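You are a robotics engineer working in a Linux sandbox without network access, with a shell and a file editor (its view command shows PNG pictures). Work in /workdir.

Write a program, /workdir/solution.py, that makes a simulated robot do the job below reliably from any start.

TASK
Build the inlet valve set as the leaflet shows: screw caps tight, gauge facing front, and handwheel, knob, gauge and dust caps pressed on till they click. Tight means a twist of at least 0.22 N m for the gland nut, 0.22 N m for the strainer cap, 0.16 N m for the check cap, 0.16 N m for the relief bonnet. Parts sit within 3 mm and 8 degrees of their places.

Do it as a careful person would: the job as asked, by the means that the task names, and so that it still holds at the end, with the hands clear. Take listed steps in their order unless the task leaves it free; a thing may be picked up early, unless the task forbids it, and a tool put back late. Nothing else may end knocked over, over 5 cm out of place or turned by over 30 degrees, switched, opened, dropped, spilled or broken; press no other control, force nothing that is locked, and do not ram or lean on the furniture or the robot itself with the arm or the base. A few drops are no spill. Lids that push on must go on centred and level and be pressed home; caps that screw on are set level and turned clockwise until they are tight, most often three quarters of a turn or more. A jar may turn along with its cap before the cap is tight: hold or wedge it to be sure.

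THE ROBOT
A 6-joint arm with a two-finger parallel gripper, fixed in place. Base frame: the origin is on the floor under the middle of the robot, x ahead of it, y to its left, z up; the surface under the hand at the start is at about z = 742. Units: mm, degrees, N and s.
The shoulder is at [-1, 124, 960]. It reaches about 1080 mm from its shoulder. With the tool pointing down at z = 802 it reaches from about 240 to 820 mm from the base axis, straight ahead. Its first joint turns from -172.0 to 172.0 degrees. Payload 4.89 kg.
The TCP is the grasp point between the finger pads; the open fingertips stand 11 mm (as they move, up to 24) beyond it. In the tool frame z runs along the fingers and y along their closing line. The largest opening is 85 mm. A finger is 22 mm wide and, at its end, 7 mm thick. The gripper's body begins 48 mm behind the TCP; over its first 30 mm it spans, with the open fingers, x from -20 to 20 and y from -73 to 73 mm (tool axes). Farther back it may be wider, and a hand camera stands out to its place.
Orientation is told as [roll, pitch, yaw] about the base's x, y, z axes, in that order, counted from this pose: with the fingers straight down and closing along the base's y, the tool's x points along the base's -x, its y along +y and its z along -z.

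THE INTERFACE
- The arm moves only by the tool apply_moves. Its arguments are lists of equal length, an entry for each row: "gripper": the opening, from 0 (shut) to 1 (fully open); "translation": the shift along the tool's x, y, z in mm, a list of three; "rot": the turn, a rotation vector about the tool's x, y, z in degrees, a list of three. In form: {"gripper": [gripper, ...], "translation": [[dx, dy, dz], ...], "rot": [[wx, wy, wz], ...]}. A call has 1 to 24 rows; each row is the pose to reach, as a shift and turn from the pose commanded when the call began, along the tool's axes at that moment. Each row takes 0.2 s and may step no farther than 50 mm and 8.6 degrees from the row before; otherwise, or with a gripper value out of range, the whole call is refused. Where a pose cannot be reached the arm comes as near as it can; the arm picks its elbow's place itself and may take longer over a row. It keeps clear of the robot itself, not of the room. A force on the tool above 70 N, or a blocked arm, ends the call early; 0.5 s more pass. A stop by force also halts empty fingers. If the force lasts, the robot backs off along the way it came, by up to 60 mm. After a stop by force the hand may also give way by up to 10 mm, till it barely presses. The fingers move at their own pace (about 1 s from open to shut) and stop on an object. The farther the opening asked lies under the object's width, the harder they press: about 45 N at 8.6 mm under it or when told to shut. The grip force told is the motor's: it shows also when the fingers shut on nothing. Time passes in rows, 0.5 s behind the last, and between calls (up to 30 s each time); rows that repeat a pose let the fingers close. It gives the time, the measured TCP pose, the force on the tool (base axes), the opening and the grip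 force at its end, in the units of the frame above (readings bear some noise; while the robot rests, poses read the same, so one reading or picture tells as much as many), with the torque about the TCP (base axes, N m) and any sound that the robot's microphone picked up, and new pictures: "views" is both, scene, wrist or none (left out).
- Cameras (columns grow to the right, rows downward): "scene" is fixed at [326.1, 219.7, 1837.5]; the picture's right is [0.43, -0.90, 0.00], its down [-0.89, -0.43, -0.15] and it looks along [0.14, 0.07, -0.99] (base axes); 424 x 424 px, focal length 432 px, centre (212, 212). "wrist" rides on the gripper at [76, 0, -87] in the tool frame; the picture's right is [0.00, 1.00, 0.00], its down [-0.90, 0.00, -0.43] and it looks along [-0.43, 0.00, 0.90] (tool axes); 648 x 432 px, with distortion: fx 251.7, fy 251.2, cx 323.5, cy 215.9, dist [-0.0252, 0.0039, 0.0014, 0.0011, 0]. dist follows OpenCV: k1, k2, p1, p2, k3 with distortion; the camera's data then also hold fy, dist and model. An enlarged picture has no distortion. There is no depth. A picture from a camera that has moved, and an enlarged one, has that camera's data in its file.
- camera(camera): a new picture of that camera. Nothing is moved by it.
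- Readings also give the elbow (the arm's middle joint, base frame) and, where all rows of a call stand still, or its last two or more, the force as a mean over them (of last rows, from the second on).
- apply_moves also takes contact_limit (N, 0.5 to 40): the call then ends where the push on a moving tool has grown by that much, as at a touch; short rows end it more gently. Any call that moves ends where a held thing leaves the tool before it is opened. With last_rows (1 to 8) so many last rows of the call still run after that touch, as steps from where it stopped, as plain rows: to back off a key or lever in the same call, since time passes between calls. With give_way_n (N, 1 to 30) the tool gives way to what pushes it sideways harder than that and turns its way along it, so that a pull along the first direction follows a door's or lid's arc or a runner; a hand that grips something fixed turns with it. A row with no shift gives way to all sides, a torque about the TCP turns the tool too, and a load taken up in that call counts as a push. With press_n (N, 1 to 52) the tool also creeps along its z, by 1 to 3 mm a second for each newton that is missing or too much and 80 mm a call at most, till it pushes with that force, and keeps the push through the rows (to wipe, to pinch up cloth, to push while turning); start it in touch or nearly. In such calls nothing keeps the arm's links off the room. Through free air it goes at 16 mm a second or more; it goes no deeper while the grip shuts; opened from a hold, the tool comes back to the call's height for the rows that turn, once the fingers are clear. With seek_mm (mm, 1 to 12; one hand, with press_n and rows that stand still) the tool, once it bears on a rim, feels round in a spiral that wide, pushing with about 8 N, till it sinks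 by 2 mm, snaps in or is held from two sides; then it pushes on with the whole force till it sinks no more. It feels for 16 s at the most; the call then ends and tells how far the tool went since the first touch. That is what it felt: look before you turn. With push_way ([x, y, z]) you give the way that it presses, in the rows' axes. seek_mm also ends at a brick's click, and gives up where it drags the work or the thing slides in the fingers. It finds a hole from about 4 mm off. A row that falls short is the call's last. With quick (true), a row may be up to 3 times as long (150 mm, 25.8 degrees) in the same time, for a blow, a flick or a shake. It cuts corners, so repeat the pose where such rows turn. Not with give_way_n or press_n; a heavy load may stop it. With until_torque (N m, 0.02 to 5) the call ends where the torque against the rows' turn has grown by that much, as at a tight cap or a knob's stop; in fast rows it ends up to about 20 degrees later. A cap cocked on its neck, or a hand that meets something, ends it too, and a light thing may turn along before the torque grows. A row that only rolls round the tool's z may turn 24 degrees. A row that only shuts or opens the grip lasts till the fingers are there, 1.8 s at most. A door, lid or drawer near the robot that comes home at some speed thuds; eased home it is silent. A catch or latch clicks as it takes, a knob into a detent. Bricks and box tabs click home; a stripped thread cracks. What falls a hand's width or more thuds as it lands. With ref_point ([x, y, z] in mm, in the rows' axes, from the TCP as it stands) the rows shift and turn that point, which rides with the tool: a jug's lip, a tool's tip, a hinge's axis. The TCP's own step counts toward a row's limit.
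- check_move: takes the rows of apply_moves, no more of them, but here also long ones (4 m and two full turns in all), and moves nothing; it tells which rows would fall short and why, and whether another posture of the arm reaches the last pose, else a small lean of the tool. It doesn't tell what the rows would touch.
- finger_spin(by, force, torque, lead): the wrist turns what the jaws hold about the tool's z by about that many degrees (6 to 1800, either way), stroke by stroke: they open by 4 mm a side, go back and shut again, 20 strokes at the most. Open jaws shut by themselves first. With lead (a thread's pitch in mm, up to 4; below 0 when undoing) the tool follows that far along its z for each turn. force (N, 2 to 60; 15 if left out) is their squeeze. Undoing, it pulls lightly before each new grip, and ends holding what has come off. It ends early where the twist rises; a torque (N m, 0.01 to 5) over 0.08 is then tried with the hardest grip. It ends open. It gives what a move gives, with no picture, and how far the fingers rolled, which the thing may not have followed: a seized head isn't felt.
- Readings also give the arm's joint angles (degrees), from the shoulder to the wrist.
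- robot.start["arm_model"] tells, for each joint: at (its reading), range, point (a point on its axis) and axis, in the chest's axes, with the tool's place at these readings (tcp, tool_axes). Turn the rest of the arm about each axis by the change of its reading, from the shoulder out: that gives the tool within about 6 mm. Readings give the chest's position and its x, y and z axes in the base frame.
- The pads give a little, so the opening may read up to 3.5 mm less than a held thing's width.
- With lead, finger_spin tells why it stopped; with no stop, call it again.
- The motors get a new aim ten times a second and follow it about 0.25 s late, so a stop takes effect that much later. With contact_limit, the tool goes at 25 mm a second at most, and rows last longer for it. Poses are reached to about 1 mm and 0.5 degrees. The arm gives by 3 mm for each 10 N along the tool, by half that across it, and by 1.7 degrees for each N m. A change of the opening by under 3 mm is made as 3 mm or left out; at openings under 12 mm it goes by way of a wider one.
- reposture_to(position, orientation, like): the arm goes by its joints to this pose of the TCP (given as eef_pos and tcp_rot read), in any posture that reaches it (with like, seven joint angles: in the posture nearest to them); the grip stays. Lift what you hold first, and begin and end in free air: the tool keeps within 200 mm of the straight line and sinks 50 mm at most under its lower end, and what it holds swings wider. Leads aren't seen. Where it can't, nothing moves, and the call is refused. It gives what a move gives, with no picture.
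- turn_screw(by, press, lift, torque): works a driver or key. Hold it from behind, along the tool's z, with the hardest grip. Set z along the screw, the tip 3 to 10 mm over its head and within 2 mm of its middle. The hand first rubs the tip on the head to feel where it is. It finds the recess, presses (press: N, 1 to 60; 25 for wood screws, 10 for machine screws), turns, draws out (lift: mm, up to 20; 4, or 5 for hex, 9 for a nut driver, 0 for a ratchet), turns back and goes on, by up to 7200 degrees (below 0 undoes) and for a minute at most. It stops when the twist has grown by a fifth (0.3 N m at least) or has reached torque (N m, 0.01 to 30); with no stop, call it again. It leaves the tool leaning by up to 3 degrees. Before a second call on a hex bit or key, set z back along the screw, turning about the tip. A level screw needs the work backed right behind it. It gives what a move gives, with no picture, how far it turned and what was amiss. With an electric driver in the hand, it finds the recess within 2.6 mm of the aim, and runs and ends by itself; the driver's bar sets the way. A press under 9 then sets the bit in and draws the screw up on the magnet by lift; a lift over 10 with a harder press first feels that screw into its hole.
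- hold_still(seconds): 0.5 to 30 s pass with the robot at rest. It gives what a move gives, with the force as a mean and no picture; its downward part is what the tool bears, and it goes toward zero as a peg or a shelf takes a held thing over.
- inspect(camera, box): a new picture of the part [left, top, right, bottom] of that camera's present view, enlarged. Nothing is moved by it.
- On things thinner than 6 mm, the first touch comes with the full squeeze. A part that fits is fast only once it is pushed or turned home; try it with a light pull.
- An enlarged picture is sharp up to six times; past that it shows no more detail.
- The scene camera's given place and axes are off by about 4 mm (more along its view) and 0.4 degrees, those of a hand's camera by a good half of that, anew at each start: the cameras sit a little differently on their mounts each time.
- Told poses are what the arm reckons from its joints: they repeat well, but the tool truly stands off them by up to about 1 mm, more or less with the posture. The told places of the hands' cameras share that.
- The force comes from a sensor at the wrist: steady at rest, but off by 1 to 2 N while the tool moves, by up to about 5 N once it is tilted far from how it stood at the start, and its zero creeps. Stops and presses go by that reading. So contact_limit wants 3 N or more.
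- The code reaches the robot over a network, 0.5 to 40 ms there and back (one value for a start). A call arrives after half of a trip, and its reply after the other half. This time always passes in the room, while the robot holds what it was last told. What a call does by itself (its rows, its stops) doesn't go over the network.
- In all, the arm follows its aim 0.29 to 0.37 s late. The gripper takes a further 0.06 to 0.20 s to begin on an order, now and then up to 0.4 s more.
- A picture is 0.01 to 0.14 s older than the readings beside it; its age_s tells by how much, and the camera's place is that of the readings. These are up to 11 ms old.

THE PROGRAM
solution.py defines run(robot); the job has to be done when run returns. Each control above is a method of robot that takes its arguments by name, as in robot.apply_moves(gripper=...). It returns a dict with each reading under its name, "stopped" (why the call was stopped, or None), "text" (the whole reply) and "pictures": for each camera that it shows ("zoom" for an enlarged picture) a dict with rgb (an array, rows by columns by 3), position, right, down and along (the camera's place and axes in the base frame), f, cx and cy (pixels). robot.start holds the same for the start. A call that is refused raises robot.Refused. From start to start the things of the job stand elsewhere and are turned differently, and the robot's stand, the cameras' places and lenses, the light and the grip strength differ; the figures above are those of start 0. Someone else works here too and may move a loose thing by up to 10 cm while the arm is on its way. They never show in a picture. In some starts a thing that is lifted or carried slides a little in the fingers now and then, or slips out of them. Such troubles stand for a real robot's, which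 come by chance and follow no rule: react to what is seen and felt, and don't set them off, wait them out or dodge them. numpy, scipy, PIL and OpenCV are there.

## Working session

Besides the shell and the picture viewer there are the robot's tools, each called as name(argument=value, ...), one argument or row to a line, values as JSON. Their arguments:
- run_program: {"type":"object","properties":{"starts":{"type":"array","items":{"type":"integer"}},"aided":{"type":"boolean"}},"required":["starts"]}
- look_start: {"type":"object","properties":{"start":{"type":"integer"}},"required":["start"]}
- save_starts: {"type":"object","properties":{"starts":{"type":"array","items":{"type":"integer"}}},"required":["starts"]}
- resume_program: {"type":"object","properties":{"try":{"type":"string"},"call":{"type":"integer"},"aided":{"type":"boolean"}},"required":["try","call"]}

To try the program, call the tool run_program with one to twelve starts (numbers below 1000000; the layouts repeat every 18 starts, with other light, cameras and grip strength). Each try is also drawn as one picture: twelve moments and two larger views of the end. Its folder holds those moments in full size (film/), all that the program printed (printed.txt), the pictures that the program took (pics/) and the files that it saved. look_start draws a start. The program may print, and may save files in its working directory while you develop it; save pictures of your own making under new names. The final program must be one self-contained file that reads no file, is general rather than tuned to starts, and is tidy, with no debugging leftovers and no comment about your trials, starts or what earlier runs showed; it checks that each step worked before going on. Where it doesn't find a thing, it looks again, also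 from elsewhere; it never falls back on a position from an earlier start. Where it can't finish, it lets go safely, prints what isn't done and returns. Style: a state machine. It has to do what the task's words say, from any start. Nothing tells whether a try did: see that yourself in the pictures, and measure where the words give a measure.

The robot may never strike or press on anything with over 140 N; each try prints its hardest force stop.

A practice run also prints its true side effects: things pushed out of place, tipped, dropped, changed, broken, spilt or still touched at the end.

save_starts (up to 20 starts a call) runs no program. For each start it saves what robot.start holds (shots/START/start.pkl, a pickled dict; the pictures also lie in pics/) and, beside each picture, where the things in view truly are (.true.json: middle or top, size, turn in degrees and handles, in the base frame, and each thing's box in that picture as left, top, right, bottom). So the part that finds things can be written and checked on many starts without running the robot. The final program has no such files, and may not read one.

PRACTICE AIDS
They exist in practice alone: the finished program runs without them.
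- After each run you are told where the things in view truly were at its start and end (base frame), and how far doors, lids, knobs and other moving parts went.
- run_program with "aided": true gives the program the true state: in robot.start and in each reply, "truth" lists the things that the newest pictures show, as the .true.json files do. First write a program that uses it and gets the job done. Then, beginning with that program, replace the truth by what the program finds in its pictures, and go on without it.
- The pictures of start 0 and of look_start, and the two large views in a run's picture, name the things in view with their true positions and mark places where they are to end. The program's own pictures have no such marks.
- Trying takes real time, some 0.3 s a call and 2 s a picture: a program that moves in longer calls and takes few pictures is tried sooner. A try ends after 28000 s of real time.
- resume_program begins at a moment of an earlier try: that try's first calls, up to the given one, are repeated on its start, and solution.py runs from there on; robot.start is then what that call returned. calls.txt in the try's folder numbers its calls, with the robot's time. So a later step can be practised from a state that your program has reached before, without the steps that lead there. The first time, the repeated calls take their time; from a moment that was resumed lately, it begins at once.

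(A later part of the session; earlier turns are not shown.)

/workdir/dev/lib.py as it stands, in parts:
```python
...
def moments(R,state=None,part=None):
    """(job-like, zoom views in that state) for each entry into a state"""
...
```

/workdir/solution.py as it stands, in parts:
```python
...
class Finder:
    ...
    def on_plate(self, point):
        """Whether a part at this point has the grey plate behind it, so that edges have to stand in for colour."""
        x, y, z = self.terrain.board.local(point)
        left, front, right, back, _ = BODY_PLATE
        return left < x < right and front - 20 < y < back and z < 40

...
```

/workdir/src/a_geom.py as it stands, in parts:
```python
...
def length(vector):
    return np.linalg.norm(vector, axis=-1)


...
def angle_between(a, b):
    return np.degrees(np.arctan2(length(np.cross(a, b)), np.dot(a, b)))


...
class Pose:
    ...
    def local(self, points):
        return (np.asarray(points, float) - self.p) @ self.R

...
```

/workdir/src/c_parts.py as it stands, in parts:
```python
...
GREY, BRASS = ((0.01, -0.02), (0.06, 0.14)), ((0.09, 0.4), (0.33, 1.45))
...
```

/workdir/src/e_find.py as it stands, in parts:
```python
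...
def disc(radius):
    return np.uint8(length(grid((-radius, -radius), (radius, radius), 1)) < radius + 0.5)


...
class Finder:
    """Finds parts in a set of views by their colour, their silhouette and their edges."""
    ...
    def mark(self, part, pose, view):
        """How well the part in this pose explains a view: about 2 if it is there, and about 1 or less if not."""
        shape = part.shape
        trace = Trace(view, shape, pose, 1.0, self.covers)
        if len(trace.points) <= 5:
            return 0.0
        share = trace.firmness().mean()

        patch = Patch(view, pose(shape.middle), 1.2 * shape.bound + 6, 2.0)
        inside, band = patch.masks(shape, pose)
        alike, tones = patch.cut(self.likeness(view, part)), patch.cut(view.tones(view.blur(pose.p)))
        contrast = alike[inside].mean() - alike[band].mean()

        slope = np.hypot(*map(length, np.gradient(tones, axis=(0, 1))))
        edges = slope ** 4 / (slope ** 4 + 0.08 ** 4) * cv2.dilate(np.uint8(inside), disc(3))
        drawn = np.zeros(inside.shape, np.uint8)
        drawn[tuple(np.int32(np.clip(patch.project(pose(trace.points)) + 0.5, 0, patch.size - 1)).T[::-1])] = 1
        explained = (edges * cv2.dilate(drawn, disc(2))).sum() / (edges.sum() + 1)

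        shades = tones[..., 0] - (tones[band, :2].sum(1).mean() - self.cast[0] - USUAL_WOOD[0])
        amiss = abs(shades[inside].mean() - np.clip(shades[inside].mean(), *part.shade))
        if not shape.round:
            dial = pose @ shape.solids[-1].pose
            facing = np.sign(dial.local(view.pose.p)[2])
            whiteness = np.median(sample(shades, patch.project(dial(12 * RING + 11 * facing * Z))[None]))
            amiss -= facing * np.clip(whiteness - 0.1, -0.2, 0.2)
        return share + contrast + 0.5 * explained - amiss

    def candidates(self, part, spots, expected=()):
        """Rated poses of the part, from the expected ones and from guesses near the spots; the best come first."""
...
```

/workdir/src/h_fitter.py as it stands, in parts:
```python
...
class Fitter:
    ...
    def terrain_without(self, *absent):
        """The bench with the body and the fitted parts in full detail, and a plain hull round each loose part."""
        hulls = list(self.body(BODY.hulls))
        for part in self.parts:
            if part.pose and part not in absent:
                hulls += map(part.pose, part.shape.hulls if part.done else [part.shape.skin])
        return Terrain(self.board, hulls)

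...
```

View /tmp/v/x.png

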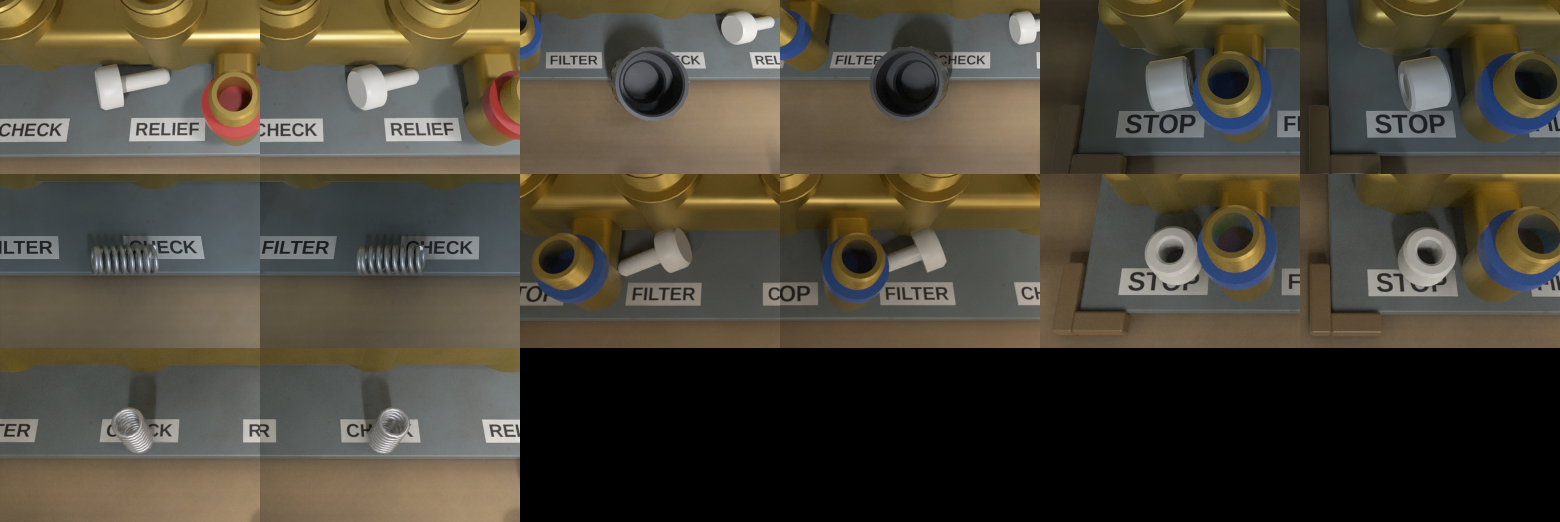

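```bash
cd /workdir && cat src/g_plan.py
```

```text
# ---------------------------------------------------------------------------- planning grasps

GREATEST_LEAN = 68


def box_skin(low, high, spacing):
    sides = [np.linspace(a, b, int(np.ceil((b - a) / spacing)) + 1) for a, b in zip(low, high)]
    points = np.array(list(itertools.product(*sides)))
    return points[((points == low) | (points == high)).any(1)]


@functools.cache
def ball_skin(radius):
    return radius * unit(box_skin([-radius] * 3, [radius] * 3, 13))


@functools.cache
def hand_skin(gap):
    """Points all over the gripper and its camera, in the tool's axes."""
    return np.vstack([*(box_skin(*box, 3.5 if k < 4 else 8) for k, box in enumerate(finger_boxes(gap))),
                      box_skin((-20, -40, -78), (20, 40, -48), 8),
                      *(53 * RING + z * Z for z in range(-190, -70, 10)),
                      [76, 0, -87] + ball_skin(33)])


def arm_skin(tool, *gaps):
    """Points all over the hand, at each of these openings, and over the wrist."""
    housings = Wrist(tool.p, tool.axis).housings[:, None] + ball_skin(72)[ball_skin(72)[:, 2] < 10]
    return np.vstack([*(tool(hand_skin(round(gap))) for gap in gaps), *housings])


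def lean(tool):
    return angle_between(tool.axis, -Z)


@dataclass
class Hold:
    """A way to hold a part."""

    tool: Pose  # in the part's frame
    width: float
    merit: float = 0.0

    def overhang(self, pose):
        """How far the hand would reach under the level z = 0 with the part in this pose."""
        return max(0.5 - (pose @ self.tool)(hand_skin(round(self.width)))[:, 2].min(), 0)

    def upright(self):
        """The part's axes when the fingers point straight down."""
        return DOWN @ self.tool.R.T

    def laying(self):
        """The part's axes when it lies on its side with the hand above it."""
        closing = self.tool.R[:, 1]
        return turn(90 * np.sign(np.cross(Z, self.tool.axis) @ closing + 1e-9) * closing)


def both_ways(holds):
    """Each of the holds with the camera on one side and on the other."""
    return [replace(hold, tool=hold.tool @ Pose(R=turn(angle * Z))) for hold in holds for angle in (0, 180)]


def hold_from_above(part):
    width = max(width for _, high, width, closing in part.shape.waists() if high > part.tip and closing[1])
    return Hold(Pose((part.tip + fingertip(width)) * Z, DOWN), width)


@functools.cache
def slanting_holds(shape):
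    """Holds from all directions that get enough of the part between the pads."""
    holds = []
    for low, high, width, closing in shape.waists():
        line = np.arange(low + 0.5, high)[:, None] * Z
        tip, fingers = fingertip(width), hand_skin(round(width + 2))
        heights = np.linspace(low + 2, high - 2, int((high - low) / 4) + 1)
        for slant, height, (aside, depth) in itertools.product(range(-180, 180, 5), heights,
                                                               ((0, 12), (0, 4), (-6, 3), (6, 3), (-8, 5), (8, 5))):
            axes = turn(slant * closing) @ swing(Y, closing) @ DOWN
            tool = Pose(height * Z - axes @ [aside, 0, tip - depth], axes)
            between_pads = line[within(tool.local(line), (-10.5, -1, tip - 36), (10.5, 1, tip - 0.5))]
            if len(between_pads) >= min(7, len(line)) and not shape.encloses(tool(fingers)).any():
                lever = abs(between_pads[:, 2].mean() - 0.45 * shape.height)
                holds.append(Hold(tool, width, 1.5 * min(len(between_pads), 16) - 0.3 * lever))
    return both_ways(holds)


def end_holds(shape):
    """Holds that take a lying part by its two ends."""
    holds = []
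    for side, aside in itertools.product((90, -90), (0, -4, 4, -7, 7)) if shape.round else ():
        axes = turn(side * Z) @ turn(90 * X)
        tool = Pose(shape.middle - axes @ [aside, 0, fingertip(shape.height) - 3], axes)
        holds.append(Hold(tool, shape.height, -abs(aside)))
    return both_ways(holds)


class Planner:
    """Chooses tool poses that the arm reaches and that keep it clear of a terrain."""

    WORTH_OF_CLEARANCE = {0: 0, 2: 25, 4: 36, 7: 42, 12: 45}

    def __init__(self, terrain):
        self.terrain = terrain
        self.board = terrain.board

    def ranked(self, options, room=0):
        """Yields, the best first, the results of feasible options (merit, tool pose, openings, result)."""
        waiting = []
        for merit, tool, gaps, result in best_first(options):
            while waiting and waiting[0][0] >= merit + self.WORTH_OF_CLEARANCE[12]:
                yield waiting.pop(0)[1]
            clearance = self.terrain.clearance(arm_skin(tool, *gaps)) if reachable(tool) else -1
            if clearance >= room:
                waiting = best_first([*waiting, (merit + self.WORTH_OF_CLEARANCE[clearance], result)])
        yield from (result for _, result in waiting)

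    def comfort(self, tool):
        """Favours the camera on the robot's side and an arm that is neither folded nor stretched."""
        strain = max(abs(Wrist(tool.p, tool.axis).stretch - 560) - 150, 0)
        return -4 * tool.R[:, 0] @ self.board.R[:, 1] - 0.1 * strain - 0.2 * max(abs(spin_of(tool)) - 130, 0)

    def frames(self, part):
        """The part's pose, turned about its axis in all ways that look the same."""
        if not part.shape.round:
            return [part.pose]
        axis = part.pose.axis
        level = self.board.R[:, 1] if abs(axis[2]) > 0.9999 else unit(np.cross(axis, Z))
        across = unit(np.cross(level, axis))
        axes = np.column_stack([across, np.cross(axis, across), axis])
        frames = [Pose(part.pose.p, axes @ turn(angle * Z)) for angle in range(0, 180, 15)]
        return [frame for frame in frames if abs(frame.R[2, 1]) < 0.4]

    def grasps(self, part, holds, tilt, room=0):
        """Yields hold, tool pose and opening for taking a part that is to be set down at this tilt."""
        options = []
        for hold, frame in itertools.product(holds, self.frames(part)):
            first_lean = np.degrees(np.arccos(np.clip(-frame.R[2] @ hold.tool.axis, -1, 1)))
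            if first_lean >= GREATEST_LEAN:
                continue
            tool = frame @ hold.tool
            fumbles = sum(similar(tool, other, 10) for other in part.fumbles)
            merit = hold.merit + self.comfort(tool) - max(first_lean, abs(lean(hold.tool) - tilt))
            merit -= 30 * abs(tool.R[2, 1]) + 15 * fumbles
            for spare in (14, 7) if fumbles < 3 else ():
                opening = hold.width + spare
                options.append((merit + 2 * spare, tool, (hold.width, opening), (hold, tool, opening)))
        return self.ranked(options, room)

    def placing(self, hold, poses):
        """The best of some (merit, pose) for letting go of a held part."""
        options = []
        for merit, pose in poses:
            tool = pose @ hold.tool
            if lean(tool) < GREATEST_LEAN:
                options.append((merit + self.comfort(tool), tool, (hold.width, hold.width + 12), pose))
        return next(self.ranked(options), None)

    def free_spots(self, shape, near):
        """Level spots on the board with room round them, and how much each is worth."""
        spots = self.board(grid((-300, -30, 0), (300, 60, 0), 15).reshape(-1, 3))
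        room = sum(self.terrain.height(spots, int(shape.radius) + extra) < spots[:, 2] + 0.5 for extra in (8, 18, 30))
        worth = 15 * room - 0.04 * length(spots - near)
        chosen = []
        for merit, spot in best_first(zip(worth[room > 0], spots[room > 0])):
            if all(length(spot - other) > 40 for _, other in chosen):
                chosen.append((merit, spot))
        return chosen[:12]

    def standing_place(self, part, hold):
        """An upright pose on the board, or as near over it as the fingers allow."""
        rise = hold.overhang(Pose()) * 1.1 * Z
        options = itertools.product(self.free_spots(part.shape, part.pose.p), range(0, 360, 15))
        return self.placing(hold, [(merit, Pose(spot + rise, turn(yaw * Z))) for (merit, spot), yaw in options])

    def lying_place(self, part, hold, axes):
        """A pose on the board, tilted like axes(hold), from which a leaning hand can take the part by its top."""
        shape, poses = part.shape, []
        for (merit, spot), yaw in itertools.product(self.free_spots(shape, part.pose.p), range(0, 360, 20)):
            pose = shape.resting(turn(yaw * Z) @ axes(hold), spot)
            later = [Pose(spot, turn(heading(pose.axis) * Z)) @ Pose([25, 0, 26], turn(slant * Y) @ DOWN)
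                     for slant in (58, 45)]
            if self.terrain.lift(pose(shape.skin), 7) < 0.5 and all(
                    reachable(tool) and self.terrain.clearance(arm_skin(tool, hold.width + 14)) >= 4 for tool in later):
                poses.append((merit + self.comfort(later[0]), pose))
        return self.placing(hold, poses)

    def seated(self, part, hold, seat):
        """The part's pose in its seat, turned as suits the hand best."""
        yaws = range(0, 360, 15) if part.shape.round else [0]
        raised = self.placing(hold, [(0, seat.shifted(12 * Z) @ Pose(R=turn(yaw * Z))) for yaw in yaws])
        return raised and raised.shifted(-12 * Z)

    def plans(self, part, seat):
        """Yields ways to bring a part on, the most direct first: hold, tool pose, opening and where to take it."""
        shape = part.shape
        harmless_fall = 10 if shape.height < shape.radius else 0

        def slanting(upright):
            return [hold for hold in slanting_holds(shape) if (lean(hold.tool) < GREATEST_LEAN) == upright]

        def complete(grasps, destination):
            for hold, tool, opening in itertools.islice(grasps, 12):
                pose = destination(part, hold)
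                if pose:
                    yield hold, tool, opening, pose

        into_seat = functools.partial(self.seated, seat=seat)
        if part.pose.axis[2] > 0.7:
            yield from complete(self.grasps(part, both_ways([hold_from_above(part)]), 0), into_seat)
        righting = [hold for hold in slanting(True) if hold.overhang(Pose()) <= harmless_fall]
        yield from complete(self.grasps(part, righting, 0, room=2), self.standing_place if part.stands else into_seat)
        laying = [hold for hold in slanting(False) if not hold.overhang(shape.resting(hold.laying(), 0 * Z))]
        yield from complete(self.grasps(part, laying, 90), functools.partial(self.lying_place, axes=Hold.laying))
        shifting = end_holds(shape) + [hold for hold in slanting(False) if lean(hold.tool) > 178]
        yield from complete(self.grasps(part, shifting, 90), functools.partial(self.lying_place, axes=Hold.upright))
```

```bash
cd /workdir && for r in 024_start15 024_start9; do grep -A14 "== SEARCH check spring" runs/$r/trace.txt | grep "==\|cands" | head -8 | cut -c1-260; done; grep -A14 "== SEARCH strainer cap\|== LOCATE strainer cap" runs/024_start1/trace.txt | grep "==\|cands" | head -14 | cut -c1-260; cat src/b_shape.py | sed -n 60,144p
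```

```text
== SEARCH check spring #313 t=549 
  cands [315, 317] 1.05 [-34.1 -57.7  10.6] ax[89.6  0.4  0. ] | 0.73 [-25.2 -36.3  11.3] ax[ -0.2 -77.3 -12.7] | 0.73 [-20.3 -56.7   0.7] ax[ 0.  0. 90.]
== SURVEY check spring #317 t=554 
== LOCATE check spring #353 t=578 [12.6 29.8 10.8] ax[89.7  0.3  0. ]
== SEARCH check spring #364 t=612 
  cands [366, 368] 0.97 [-33.7 -57.8  10.5] ax[89.8  0.2  0. ] | 0.88 [ 25.8 -24.8   7.2] ax[90. -0.  0.] | 0.86 [-27.3 -56.6   4.3] ax[ 0.  0. 90.]
== SURVEY check spring #368 t=617 
== LOCATE check spring #404 t=640 [-83.5  31.2  11.8] ax[89.8 -0.2  0. ]
== SEARCH check spring #244 t=440 
  cands [246, 248] 0.92 [  0.2 -54.1   5.1] ax[ 0.  0. 90.] | 0.80 [  2.1 -53.1   9.9] ax[ 0.  0. 90.] | 0.70 [ -2.5 -19.6  -1.5] ax[  1.2 -88.8   0. ]
== SURVEY check spring #248 t=446 
== RECOVER check spring #284 t=468 
== SEARCH check spring #290 t=486 
  cands [292, 294] 0.96 [  0.2 -54.6   5.1] ax[ 0.  0. 90.] | 0.89 [-25.  -18.2   2.9] ax[  0.3 -88.8  -1.1] | 0.88 [ 28.8 -25.    7.3] ax[89.9  0.1  0. ]
== SURVEY check spring #294 t=491 
== LOCATE check spring #330 t=514 [-106.2   30.8   12. ] ax[89.8 -0.2  0. ]
== LOCATE strainer cap #247 t=420 [-275.5   -4.3   -0.7] ax[ 0.  0. 90.]
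  cands [249, 251] 2.02 [-275.   -5.   -0.] ax[ 0.  0. 90.] | 2.02 [-275.   -5.   -0.] ax[ 0.  0. 90.] | 1.65 [-275.   -5.   22.] ax[  0.  -0. -90.]
== PICK strainer cap #251 t=425 [-275.   -5.   -0.] ax[ 0.  0. 90.]
== INSERT strainer cap #257 t=436 
== SEARCH strainer cap #262 t=449 
  cands [264, 266] 1.32 [-24.9 -74.6  40.8] ax[ -0.  -0. -90.] | 1.20 [-25.1 -73.9  12.1] ax[ 0.  0. 90.] | 0.96 [ -7.7 -73.5  24.3] ax[-88.3   1.7   0. ]
== SURVEY strainer cap #266 t=454 
== LOCATE strainer cap #302 t=479 [-25.4 -73.8  36. ] ax[ -0.  -0. -90.]
  cands [305, 307] 1.20 [-26.5 -71.8  36.1] ax[ -0.  -0. -90.] | 1.17 [-26.4 -71.8  35.6] ax[  0.  -0. -90.] | 1.08 [-28.1 -71.9   5.7] ax[ 0.  0. 90.]
== RECOVER strainer cap #307 t=499 [-25.4 -73.8  36. ] ax[ -0.  -0. -90.]
== SEARCH strainer cap #309 t=505 [-25.4 -73.8  36. ] ax[ -0.  -0. -90.]
  cands [311, 313] 1.16 [-26.1 -74.9  41.2] ax[ -0.  -0. -90.] | 1.15 [-20.9 -70.8  10.5] ax[-8.2 -4.7 80.5] | 0.96 [-27.3 -56.5  28.3] ax[ 14.8 -65.  -19.7]
== SURVEY strainer cap #313 t=512 [-25.4 -73.8  36. ] ax[ -0.  -0. -90.]
== LOCATE strainer cap #349 t=538 [-25.4 -70.7  45.7] ax[ -0.  -0. -90.]
                outward = np.array([np.cos(around), np.sin(around), 0])
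                start, end = r * outward + z * Z, next_r * outward + next_z * Z
                count = int(length(np.cross(end - start, unit(eye))) / spacing * 1.5) + 1
                points.append(start + (np.arange(count)[:, None] + 0.5) / count * (end - start))
                tangents.append(np.tile(unit(end - start), (count, 1)))
        return self.pose(np.vstack(points)), np.vstack(tangents) @ self.pose.R.T

    def surface(self):
        """Points spread over the faces, off their edges."""
        rings = []
        for start, end in zip(self.profile, np.roll(self.profile, -1, 0)):
            inner = np.linspace(start, end, int(length(end - start) / 2.5) + 2)[1:-1]
            rings += [r * RING + z * Z for r, z in inner if r > 0]
        return self.pose(np.vstack(rings))

    def hulls(self):
        """Convex sets of points that together fill the solid's outline."""
        return [self.pose(np.vstack([r * RING + z * Z, next_r * RING + next_z * Z]))
                for (r, z), (next_r, next_z) in zip(self.profile, self.profile[1:]) if next_z > z and r > 0]


class Shape:
    """A thing made of solids. If it is patterned, changes of brightness say little about its edges."""

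    def __init__(self, *solids, patterned=False):
        self.solids, self.patterned = solids, patterned
        self.hulls = [hull for solid in solids for hull in solid.hulls()]
        self.skin = np.vstack(self.hulls)
        self.surface = np.vstack([solid.surface() for solid in solids])
        self.bulk = np.vstack([self.skin * [share, share, 1] for share in (1, 0.75, 0.5, 0.25, 0)])
        self.height = self.skin[:, 2].max()
        self.radius = length(self.skin[:, :2]).max()
        self.middle = self.height / 2 * Z
        self.bound = length(self.skin - self.middle).max()
        self.round = len(solids) == 1
        self.bore = solids[0].profile[:, 0].min() * RING

    def encloses(self, points):
        return np.any([solid.encloses(points) for solid in self.solids], 0)

    def hides(self, points, eye):
        return np.any([solid.hides(points, eye) for solid in self.solids], 0)

    def edges(self, eye, spacing):
        """Points and tangents on the edges that show from the eye."""
        points, tangents = map(np.vstack, zip(*(solid.edges(eye, spacing) for solid in self.solids)))
        seen = ~self.hides(points, eye)
        return points[seen], tangents[seen]

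    def waists(self):
        """The stretches that jaws can take: lowest and highest point, width, and the direction of closing."""
        if not self.round:
            dial = self.solids[-1]
            centre = dial.pose.p[2]
            return [(centre - 15, centre + 15, 2 * dial.top, Y), (centre - 4, centre + 4, 2 * dial.radius, X)]
        profile = self.solids[0].profile
        return [(z, next_z, r + next_r, Y) for (r, z), (next_r, next_z) in zip(profile, profile[1:])
                if next_z - z > min(7, self.height / 2) and abs(next_r - r) < 0.6]

    def sides(self):
        """The tilts of the axis at which the shape can lie on its side."""
        outline = cv2.convexHull(np.float32(self.skin[:, 1:]))[:, 0]
        spans = np.roll(outline, -1, 0) - outline
        tilts = wrap(-np.degrees(np.arctan2(spans[:, 1], spans[:, 0])))
        return [tilt for tilt, span in zip(tilts, length(spans))
                if 70 < abs(tilt) < 115 and span > 0.2 * self.height and (tilt > 0 or not self.round)]

    def resting(self, axes, spot):
        """The pose with these axes that rests on a level surface, with its middle over the spot."""
        return Pose(spot - [*(axes @ self.middle)[:2], (self.skin @ axes[2]).min()], axes)


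def overlap(shape, pose, other, place):
    """Whether two posed shapes take up much the same room."""
    def share_within(inner, inner_pose, outer, outer_pose):
        points = inner_pose(inner.middle + 0.7 * (inner.surface - inner.middle))
        return outer.encloses(outer_pose.local(points)).mean()

    return max(share_within(shape, pose, other, place), share_within(other, place, shape, pose)) > 0.15


def lathe(*profile, **looks):
    return Shape(Solid(profile), **looks)
```

```bash
cd /workdir && cp -r src /tmp/src_search && cat > /tmp/e2.py <<'EOF'
from dev.edit import *
sub('e_find',
'''        contrast = alike[inside].mean() - alike[band].mean()
        if GREY in part.hues and self.on_plate(pose(shape.middle)):
            contrast = max(contrast, share)

        slope = np.hypot(*map(length, np.gradient(tones, axis=(0, 1))))
        edges = slope ** 4 / (slope ** 4 + 0.08 ** 4) * cv2.dilate(np.uint8(inside), disc(3))
''',
'''        slope = np.hypot(*map(length, np.gradient(tones, axis=(0, 1))))
        edges = slope ** 4 / (slope ** 4 + 0.08 ** 4)
        contrast = alike[inside].mean() - alike[band].mean()
        if GREY in part.hues and self.on_plate(pose(shape.middle)):
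            contrast = max(contrast, 1.5 * edges[inside].mean() - edges[band].mean() if shape.patterned else share)

        edges *= cv2.dilate(np.uint8(inside), disc(3))
''')
EOF
./py /tmp/e2.py; cat > dev/t_search.py <<'EOF'
from dev.lib import *
import os
from multiprocessing import Pool
cv2.setNumThreads(1)
def one(run):
    R=Run(run); out=[]
    for j in moments(R,'SEARCH'):
        if len(j.ns)!=2: continue
        T=[t for l in R.log if l[0]<=j.n1 for t in l[3].get('truth') or [] if t['name']==j.part.name][-1]
        x=j.board.local(j.last_seen.p)[0]; middle=j.board([np.clip(x,-124,124),107,5]); spots=[middle+s*j.board.R[:,0] for s in(-36,0,36)]
        F=Finder(j.get(),j.terrain_without(j.part),j.cast)
        for part in {j.part,*[p for p in j.parts if p.name in sys.argv]}:
            c=F.candidates(part,spots)
            out.append('%-15s%s %-12s true %s t%3d | '%(part.name,'  ' if part is j.part else ' x',run,np.round(j.body.local(T['centre'])),T['tilt'])+' '.join('%.2f(%.0f,t%.0f)'%(s,length(p(part.shape.middle)-T['centre']),angle_between(p.axis,Z)) for s,p in c[:4]))
    return out
print('\n'.join(sorted(sum(Pool(2).map(one,[os.path.basename(d) for d in glob.glob('runs/024*')]),[]))))
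EOF
./py dev/t_search.py "check spring"
```

```text
check cap         024_start1   true [ 43. -40.  24.] t180 | 1.34(1,t180) 0.95(2,t90) 0.85(8,t102) 0.83(12,t9)
check cap         024_start15  true [ 93. -77.  19.] t 93 | 0.90(91,t100) 0.78(152,t100) 0.72(88,t91) 0.67(142,t90)
check cap         024_start16  true [  0. -44.  24.] t  0 | 1.65(1,t0) 1.65(1,t0) 1.00(21,t180) 0.99(53,t91)
check cap         024_start17  true [  1. -52.  24.] t  0 | 1.70(0,t0) 1.70(0,t0) 0.95(15,t180) 0.89(5,t180)
check cap         024_start7   true [  63. -119.   17.] t108 | 0.82(102,t100) 0.81(111,t100) 0.68(86,t91) 0.67(103,t94)
check cap         024_start7   true [ -0. -47.  23.] t  0 | 1.76(1,t0) 1.76(1,t0) 1.01(19,t180) 0.88(10,t0)
check cap         024_start9   true [ -12. -125.   18.] t110 | 0.76(94,t92) 0.60(73,t110) 0.60(73,t110) 0.58(92,t90)
check poppet      024_start1   true [ 49. -29.  13.] t106 | 1.81(1,t106) 1.79(1,t106) 1.07(10,t180) 1.04(115,t90)
check poppet      024_start1   true [ 49. -29.  13.] t106 | 1.82(1,t105) 1.82(1,t105) 1.82(1,t105) 1.23(13,t180)
check poppet      024_start1   true [ 49. -29.  13.] t106 | 1.83(1,t106) 1.83(1,t106) 1.81(1,t106) 0.99(18,t106)
check poppet      024_start1   true [ 49. -29.  13.] t106 | 1.87(1,t106) 1.85(1,t105) 1.22(13,t0) 1.18(12,t180)
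check poppet      024_start15  true [  1. -46.  22.] t  0 | 1.70(1,t0) 1.07(11,t0) 0.97(65,t90) 0.96(68,t93)
check poppet      024_start16  true [-71. -34.  12.] t106 | 1.09(22,t90) 1.00(75,t90) 0.99(80,t96) 0.99(81,t100)
check poppet      024_start16  true [-71. -34.  12.] t106 | 1.56(1,t106) 1.42(1,t103) 0.99(71,t88) 0.88(74,t100)
check poppet      024_start16  true [-71. -34.  12.] t106 | 1.73(1,t106) 1.72(1,t105) 1.72(1,t105) 1.10(71,t107)
check poppet      024_start16  true [-71. -34.  12.] t106 | 1.75(1,t105) 1.74(1,t105) 1.74(1,t105) 1.23(13,t180)
check poppet      024_start17  true [ -5. -42.  22.] t  0 | 1.59(0,t0) 0.96(9,t180) 0.94(13,t114) 0.89(67,t100)
check poppet      024_start7   true [  1. -47.  21.] t  0 | 1.66(1,t0) 1.30(21,t180) 0.88(67,t90) 0.83(17,t115)
check poppet      024_start9   true [  0. -41.  22.] t  0 | 1.58(0,t0) 1.11(14,t180) 0.97(65,t90) 0.97(60,t100)
check spring      024_start15  true [-20. -57.  12.] t 90 | 1.51(2,t90) 1.22(10,t0) 0.88(67,t90) 0.84(8,t103)
check spring      024_start15  true [-20. -57.  12.] t 90 | 1.55(4,t90) 1.06(64,t90) 0.94(10,t0) 0.93(8,t77)
check spring      024_start15  true [-20. -57.  12.] t 90 | 1.56(2,t90) 1.21(12,t0) 1.17(5,t0) 0.81(13,t84)
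check spring      024_start15  true [-20. -57.  12.] t 90 | 1.60(2,t90) 1.17(2,t0) 0.81(75,t88) 0.81(14,t84)
check spring      024_start17  true [  2. -82.   6.] t 90 | 1.25(14,t90) 1.09(9,t0) 1.05(73,t90) 1.01(33,t96)
check spring      024_start7   true [ -4. -92.   5.] t 90 | 1.06(75,t90) 1.02(44,t90) 0.80(48,t0) 0.79(68,t0)
check spring      024_start9   true [  0. -55.  19.] t  0 | 0.92(61,t90) 0.90(78,t0) 0.76(125,t0) 0.72(135,t90)
check spring      024_start9   true [  0. -55.  19.] t  0 | 1.18(1,t0) 1.09(65,t90) 1.07(7,t0) 0.83(19,t90)
check spring      024_start9   true [  0. -55.  19.] t  0 | 1.19(1,t0) 1.08(6,t0) 1.08(65,t90) 0.81(58,t90)
check spring      024_start9   true [  0. -55.  19.] t  0 | 1.22(0,t0) 0.98(64,t90) 0.87(53,t90) 0.73(29,t93)
check spring    x 024_start1   true [ 43. -40.  24.] t180 | 0.89(44,t90) 0.83(87,t90) 0.69(63,t0) 0.68(20,t0)
check spring    x 024_start1   true [ 49. -29.  13.] t106 | 1.02(57,t90) 1.01(11,t0) 0.96(32,t90) 0.95(55,t0)
check spring    x 024_start1   true [ 49. -29.  13.] t106 | 1.06(51,t90) 0.91(10,t0) 0.78(13,t90) 0.77(50,t0)
check spring    x 024_start1   true [ 49. -29.  13.] t106 | 1.07(57,t90) 0.94(10,t0) 0.90(7,t90) 0.79(66,t0)
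check spring    x 024_start1   true [ 49. -29.  13.] t106 | 1.09(115,t90) 0.99(49,t96) 0.83(10,t0) 0.82(56,t0)
check spring    x 024_start1   true [-104.  -99.   11.] t 90 | 0.99(72,t90) 0.85(57,t90) 0.78(62,t95) 0.74(98,t0)
check spring    x 024_start1   true [-25. -70.  22.] t161 | 0.94(52,t90) 0.88(8,t83) 0.81(9,t0) 0.81(43,t90)
check spring    x 024_start1   true [-25. -70.  22.] t161 | 1.05(46,t90) 1.02(6,t0) 1.01(40,t90) 0.83(57,t0)
check spring    x 024_start1   true [-25. -70.  22.] t161 | 1.05(53,t90) 1.00(40,t90) 0.85(9,t0) 0.82(7,t90)
check spring    x 024_start1   true [-25. -70.  22.] t161 | 1.08(55,t93) 0.98(71,t0) 0.89(70,t87) 0.82(60,t102)
check spring    x 024_start1   true [-66. -56.  22.] t  0 | 1.05(6,t0) 0.86(15,t90) 0.84(58,t0) 0.79(33,t90)
check spring    x 024_start15  true [  1. -46.  22.] t  0 | 1.15(71,t90) 0.88(56,t0) 0.81(57,t88) 0.76(10,t0)
check spring    x 024_start15  true [ -43. -127.   10.] t 91 | 1.05(81,t90) 0.81(85,t0) 0.80(102,t90) 0.74(106,t0)
check spring    x 024_start15  true [ 93. -77.  19.] t 93 | 1.03(151,t0) 1.00(97,t90) 0.94(106,t90) 0.76(102,t0)
check spring    x 024_start15  true [-127.  -36.   16.] t 90 | 0.91(35,t90) 0.86(3,t0) 0.79(9,t90) 0.78(8,t90)
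check spring    x 024_start15  true [-127.  -36.   16.] t 90 | 0.92(35,t90) 0.86(3,t0) 0.79(8,t90) 0.77(9,t90)
check spring    x 024_start15  true [-127.  -36.   16.] t 90 | 1.10(35,t90) 0.98(33,t90) 0.88(2,t0) 0.76(36,t0)
check spring    x 024_start15  true [-127.  -36.   16.] t 90 | 1.21(36,t102) 0.90(51,t90) 0.89(35,t90) 0.79(2,t0)
check spring    x 024_start15  true [-66. -58.  24.] t  0 | 1.52(47,t90) 1.15(43,t0) 0.92(36,t90) 0.84(13,t90)
check spring    x 024_start16  true [  0. -44.  24.] t  0 | 0.94(49,t90) 0.83(59,t0) 0.79(58,t93) 0.77(24,t0)
check spring    x 024_start16  true [ 51. -40.  24.] t109 | 0.91(113,t95) 0.85(111,t0) 0.80(111,t90) 0.78(119,t90)
check spring    x 024_start16  true [-151.  -49.   15.] t 90 | 1.09(11,t87) 0.84(7,t0) 0.67(8,t90) 0.54(73,t90)
check spring    x 024_start16  true [-66. -87.   9.] t 91 | 0.98(39,t90) 0.97(66,t0) 0.88(12,t81) 0.85(9,t0)
check spring    x 024_start16  true [-71. -34.  12.] t106 | 0.87(13,t0) 0.85(63,t0) 0.83(8,t90) 0.78(15,t0)
check spring    x 024_start16  true [-71. -34.  12.] t106 | 0.96(10,t0) 0.93(6,t90) 0.88(66,t0) 0.86(79,t90)
check spring    x 024_start16  true [-71. -34.  12.] t106 | 1.04(70,t90) 1.00(78,t95) 0.82(13,t91) 0.76(113,t90)
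check spring    x 024_start16  true [-71. -34.  12.] t106 | 1.07(70,t90) 0.84(10,t0) 0.82(11,t90) 0.82(5,t90)
check spring    x 024_start17  true [  1. -52.  24.] t  0 | 1.01(66,t90) 0.84(16,t90) 0.83(60,t90) 0.81(21,t0)
check spring    x 024_start17  true [ -5. -42.  22.] t  0 | 1.10(61,t90) 0.82(64,t90) 0.77(14,t0) 0.70(21,t92)
check spring    x 024_start17  true [-131.  -46.   13.] t  0 | 0.90(33,t97) 0.85(55,t90) 0.82(4,t0) 0.80(11,t90)
check spring    x 024_start17  true [-66. -57.  22.] t  0 | 1.04(4,t0) 0.82(35,t90) 0.80(15,t0) 0.79(12,t90)
check spring    x 024_start17  true [-66. -57.  23.] t  0 | 0.96(33,t90) 0.90(12,t90) 0.88(15,t0) 0.84(23,t0)
check spring    x 024_start7   true [  1. -47.  21.] t  0 | 1.00(65,t90) 0.70(8,t0) 0.67(47,t90) 0.66(22,t90)
check spring    x 024_start7   true [  63. -119.   17.] t108 | 1.03(98,t84) 0.79(98,t90) 0.71(96,t0) 0.61(105,t91)
check spring    x 024_start7   true [ -0. -47.  23.] t  0 | 0.92(50,t90) 0.88(61,t90) 0.82(28,t0) 0.73(27,t90)
check spring    x 024_start7   true [-128.  -67.   10.] t 29 | 1.09(37,t90) 0.97(19,t0) 0.75(6,t102) 0.71(59,t0)
check spring    x 024_start7   true [-20. -44.  22.] t180 | 1.00(49,t90) 0.76(23,t0) 0.68(22,t90) 0.68(64,t90)
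check spring    x 024_start7   true [-66. -41.  21.] t  0 | 0.99(21,t90) 0.90(23,t0) 0.84(58,t0) 0.84(12,t96)
check spring    x 024_start9   true [  0. -41.  22.] t  0 | 1.09(66,t90) 0.87(13,t0) 0.85(57,t0) 0.82(60,t90)
check spring    x 024_start9   true [ -12. -125.   18.] t110 | 1.39(68,t90) 1.17(63,t0) 1.06(74,t0) 0.96(90,t90)
check spring    x 024_start9   true [-127.  -42.   13.] t  0 | 0.78(5,t0) 0.77(9,t90) 0.74(48,t0) 0.70(8,t90)
check spring    x 024_start9   true [-127.  -42.   13.] t  0 | 0.89(5,t0) 0.89(29,t90) 0.81(15,t90) 0.74(11,t90)
check spring    x 024_start9   true [-127.  -42.   13.] t  0 | 0.96(33,t102) 0.80(11,t90) 0.78(5,t0) 0.75(48,t0)
check spring    x 024_start9   true [-127.  -42.   13.] t  0 | 1.04(33,t102) 0.97(66,t90) 0.75(11,t85) 0.72(9,t90)
check spring    x 024_start9   true [-38. -50.  15.] t 91 | 1.08(11,t0) 0.83(21,t0) 0.76(18,t90) 0.69(24,t91)
seat bush         024_start1   true [-104.  -99.   11.] t 90 | 0.94(45,t103) 0.91(50,t101) 0.78(68,t90) 0.64(65,t90)
seat bush         024_start15  true [-127.  -36.   16.] t 90 | 1.76(1,t90) 1.17(2,t87) 1.00(4,t0) 0.95(12,t0)
seat bush         024_start15  true [-127.  -36.   16.] t 90 | 1.80(1,t90) 1.14(1,t85) 1.14(30,t78) 1.01(3,t0)
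seat bush         024_start15  true [-127.  -36.   16.] t 90 | 1.88(1,t90) 1.11(2,t90) 1.11(17,t90) 1.03(3,t0)
seat bush         024_start15  true [-127.  -36.   16.] t 90 | 1.94(1,t90) 1.13(1,t90) 1.11(17,t90) 1.07(6,t0)
seat bush         024_start16  true [-151.  -49.   15.] t 90 | 1.52(1,t87) 1.17(1,t85) 0.92(6,t0) 0.45(59,t0)
seat bush         024_start17  true [-131.  -46.   13.] t  0 | 1.55(1,t0) 1.02(2,t81) 0.99(1,t83) 0.78(15,t88)
seat bush         024_start7   true [-128.  -67.   10.] t 29 | 1.18(2,t14) 1.11(2,t90) 1.09(16,t90) 0.66(17,t90)
seat bush         024_start9   true [-127.  -42.   13.] t  0 | 1.56(1,t0) 0.97(5,t82) 0.93(3,t90) 0.83(9,t90)
seat bush         024_start9   true [-127.  -42.   13.] t  0 | 1.61(1,t0) 1.14(4,t81) 0.83(15,t89) 0.69(51,t80)
seat bush         024_start9   true [-127.  -42.   13.] t  0 | 1.64(1,t0) 1.15(3,t82) 0.99(1,t105) 0.87(52,t103)
seat bush         024_start9   true [-127.  -42.   13.] t  0 | 1.65(1,t0) 0.89(8,t90) 0.83(2,t90) 0.66(22,t87)
strainer basket   024_start1   true [-66. -56.  22.] t  0 | 1.67(0,t0) 1.59(0,t180) 1.05(12,t0) 0.99(27,t98)
strainer basket   024_start15  true [ -43. -127.   10.] t 91 | 1.18(103,t180) 1.10(102,t0) 0.98(99,t90) 0.85(98,t86)
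strainer basket   024_start16  true [-66. -87.   9.] t 91 | 1.19(9,t89) 1.14(7,t90) 1.02(60,t0) 0.96(58,t180)
strainer basket   024_start17  true [-66. -57.  22.] t  0 | 1.55(0,t0) 1.45(0,t180) 1.23(4,t0) 0.95(8,t180)
strainer basket   024_start7   true [-66. -41.  21.] t  0 | 1.59(1,t0) 1.50(1,t180) 0.96(23,t88) 0.91(23,t90)
strainer basket   024_start9   true [-38. -50.  15.] t 91 | 1.48(1,t92) 1.45(1,t88) 0.86(11,t90) 0.80(11,t90)
strainer cap      024_start1   true [-25. -70.  22.] t161 | 1.16(5,t180) 1.15(8,t9) 0.96(4,t110) 0.94(6,t87)
strainer cap      024_start1   true [-25. -70.  22.] t161 | 1.17(6,t180) 1.08(9,t9) 0.97(6,t90) 0.87(4,t106)
strainer cap      024_start1   true [-25. -70.  22.] t161 | 1.19(30,t113) 1.18(5,t180) 1.18(9,t0) 0.96(5,t90)
strainer cap      024_start1   true [-25. -70.  22.] t161 | 1.32(5,t180) 1.20(10,t0) 0.96(4,t90) 0.86(11,t111)
strainer cap      024_start15  true [-66. -58.  24.] t  0 | 1.85(1,t0) 0.97(6,t111) 0.96(3,t180) 0.88(2,t87)
strainer cap      024_start16  true [ 51. -40.  24.] t109 | 0.62(117,t95) 0.59(110,t96) 0.51(116,t114) 0.44(111,t115)
strainer cap      024_start17  true [-66. -57.  23.] t  0 | 1.62(0,t0) 1.57(1,t0) 1.09(12,t180) 0.98(5,t111)
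strainer cap      024_start7   true [-20. -44.  22.] t180 | 1.57(1,t180) 1.32(15,t0) 0.94(8,t86) 0.86(10,t111)
```

```bash
cd /workdir && cp /tmp/src_search/*.py src/ && ./build final && wc -l solution.py && awk 'length>120' solution.py | wc -l; python3 -m pyflakes solution.py 2>&1 | head; sed -n 1,160p solution.py; grep -n "open(\|pickle\|truth\|EXP\|print(" solution.py
```

```text
1935 solution.py
0
python3.13: No module named pyflakes
"""Builds the inlet valve set as its leaflet shows.

The job is a state machine (class Job, at the end of this file). It finds the board, calibrates
the wrist camera on the valve body and surveys the loose parts. Then it goes through the leaflet's
steps: locate a part, stand it up if need be, pick it, measure it in the fingers, fit it, verify it.
Lengths are in mm, angles in degrees, forces in N and torques in N m.
"""
import enum
import functools
import itertools
from dataclasses import dataclass, field, replace

import cv2
import numpy as np
from scipy import ndimage
from scipy.spatial.transform import Rotation

# ---------------------------------------------------------------------------------- geometry

X, Y, Z = np.eye(3)
DOWN = np.diag([-1.0, 1.0, -1.0])


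def unit(vector):
    vector = np.asarray(vector, float)
    return vector / np.maximum(np.linalg.norm(vector, axis=-1, keepdims=True), 1e-9)


def length(vector):
    return np.linalg.norm(vector, axis=-1)


def turn(rotvec):
    """The matrix of a rotation vector."""
    return cv2.Rodrigues(np.radians(np.asarray(rotvec, float)))[0]


def rotvec(matrix):
    return Rotation.from_matrix(matrix).as_rotvec(degrees=True)


def angle_between(a, b):
    return np.degrees(np.arctan2(length(np.cross(a, b)), np.dot(a, b)))


def swing(a, b):
    """The least rotation that takes direction a to direction b."""
    return turn(unit(np.cross(a, b) + 1e-9 * X) * angle_between(a, b))


def heading(vector):
    return np.degrees(np.arctan2(vector[1], vector[0]))


def wrap(angle):
    return (angle + 180.0) % 360.0 - 180.0


class Pose:
    """A rigid transform: place p and axes R."""

    def __init__(self, p=(0, 0, 0), R=None):
        self.p = np.array(p, float)
        self.R = np.eye(3) if R is None else np.array(R, float)

    def __matmul__(self, other):
        return Pose(self(other.p), self.R @ other.R)

    def __call__(self, points):
        return np.asarray(points, float) @ self.R.T + self.p

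    @property
    def axis(self):
        return self.R[:, 2]

    def inverse(self):
        return Pose(-self.p @ self.R, self.R.T)

    def local(self, points):
        return (np.asarray(points, float) - self.p) @ self.R

    def shifted(self, offset):
        return Pose(self.p + offset, self.R)

    def turned(self, rotation, pivot):
        return Pose(pivot + rotation @ (self.p - pivot), rotation @ self.R)

    def nudged(self, change):
        """This pose shifted by change[:3] and turned by change[3:], in its own axes."""
        return self @ Pose(change[:3], turn(change[3:]))


def similar(pose, other, tolerance):
    """Whether a small thing would lie within about the tolerance of itself in the two poses."""
    return length(pose.p - other.p) + 20 * np.abs(pose.R - other.R).max() < tolerance


def corners(low, high):
    return np.array(list(itertools.product(*zip(low, high))), float)


# ------------------------------------------------------------------------------------ shapes

RING = np.array([turn(angle * Z) @ X for angle in range(0, 360, 18)])


class Solid:
    """A body of revolution, given by its closed profile of (radius, height) corners."""

    CELL = 0.1

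    def __init__(self, profile, pose=None):
        self.profile = np.array(profile, float)
        self.pose = pose or Pose()
        self.low = self.profile[:, 1].min() - 1
        self.radius, self.top = self.profile.max(0)
        cells = np.round((self.profile - [0, self.low]) / self.CELL).astype(np.int32)
        section = cv2.fillPoly(np.zeros(cells.max(0)[::-1] + 10, np.uint8), [cells], 1)
        self.section = cv2.erode(section, np.ones((5, 5), np.uint8)) > 0

    def contains(self, points):
        """Which of the points (in the solid's own axes) lie in the material."""
        rows = np.clip((points[..., 2] - self.low) / self.CELL + 0.5, 0, self.section.shape[0] - 1)
        columns = np.minimum(np.hypot(points[..., 0], points[..., 1]) / self.CELL + 0.5, self.section.shape[1] - 1)
        return self.section[rows.astype(int), columns.astype(int)]

    def encloses(self, points):
        """Which of the points lie within the solid's outer skin."""
        points = self.pose.local(points)
        radii, heights = self.profile[:self.profile[:, 1].argmax() + 1].T
        return length(points[:, :2]) < np.interp(points[:, 2], heights, radii, left=0, right=0)

    def hides(self, points, eye):
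        """Which of the points this solid hides from the eye."""
        points, eye = self.pose.local(points), self.pose.local(eye)
        rays = unit(eye - points)
        middle = (self.low + self.top) / 2 * Z
        bound = np.hypot(self.radius, self.top - middle[2])
        nearest = ((middle - points) * rays).sum(1)
        near = (length(points + nearest[:, None] * rays - middle) < bound) & (nearest > -bound)
        steps = np.maximum(nearest[near, None] - bound, 0) + np.arange(0.6, 2 * bound, 1.2)
        hidden = np.zeros(len(points), bool)
        hidden[near] = self.contains(points[near, None] + steps[..., None] * rays[near, None]).any(1)
        return hidden

    def edges(self, eye, spacing):
        """Points and tangents on the rims, and on the outline as seen from the eye."""
        eye = self.pose.local(eye)
        points, tangents = [], []
        for (r, z), (next_r, next_z) in zip(self.profile, np.roll(self.profile, -1, 0)):
            if r > 0:
                around = np.linspace(0, 2 * np.pi, int(2 * np.pi * r / spacing) + 4, endpoint=False)
                cos, sin = np.cos(around), np.sin(around)
                points.append(np.column_stack([r * cos, r * sin, np.full_like(cos, z)]))
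                tangents.append(np.column_stack([-sin, cos, 0 * cos]))
            if next_z - z < 2.4 or r == 0:
                continue
            grazing = (r + (eye[2] - z) * (next_r - r) / (next_z - z)) / max(np.hypot(*eye[:2]), 1e-6)
            for side in (-1, 1) if abs(grazing) < 0.9 else ():
                around = np.arctan2(eye[1], eye[0]) + side * np.arccos(grazing)
1635:                print(f"{self.part.name}, {state.name}: {trouble}")
1642:        print("Not done: " + ", ".join(undone) if undone else "The valve set is built.")
```

```bash
cd /workdir && ./py dev/t_find.py wide
```

```text
seat bush        160/144  172/143  167/138  164/131  152/140  179/137  170/144  143/137  167/136  169/134 
strainer basket  147/141  174/171  173/168  170/162  160/153  170/166  168/162  144/130  164/155  164/158 
check poppet     182/155  193/160  187/155  178/148  174/145  194/141  194/165  168/145  191/159  172/147 
relief piston    130/ 95  165/127  153/127  156/106  138/105  168/126  183/107  145/118  166/132  182/127 
tap spindle      159/141  186/131  191/140  186/129  166/138  194/152  184/127  169/134  173/133  183/142 
filter seal      181/ 96  192/ 92  192/ 91  188/ 95  181/ 92  186/ 97  192/ 95  175/ 91  185/ 95  188/ 91 
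check spring     131/102  180/106  180/ 95  163/ 99  153/ 97  169/ 97  160/100  146/ 99  164/108  171/ 91 
relief spring    169/ 97  178/113  178/116  156/ 97  163/108  164/122  152/ 99  166/112  173/105  150/113 
spring collar    171/125  177/128  181/132  167/134  154/115  188/132  193/125  161/129  177/135  178/129 
gland nut        166/140  184/142  181/151  178/152  156/129  162/135  169/120  162/136  162/120  173/150 
strainer cap     149/127  176/134  163/128  164/119  163/135  165/134  160/113  134/110  161/129  161/113 
check cap        147/129  178/138  187/133  182/132  171/131  184/141  184/135  159/139  172/136  167/135 
relief bonnet    148/116  172/111  174/113  173/117  156/155! 169/106  175/101  148/109  165/104  155/111 
handwheel        197/189  203/194  201/192  199/191  192/186  202/194  203/196  197/187  194/184  202/193 
test knob        164/146  169/151  185/159  170/145  162/143  181/161  192/165  154/141  173/151  163/140 
pressure gauge   187/144  198/144  194/142  194/143  191/147  196/146  200/149  187/141  195/149  201/149 
```

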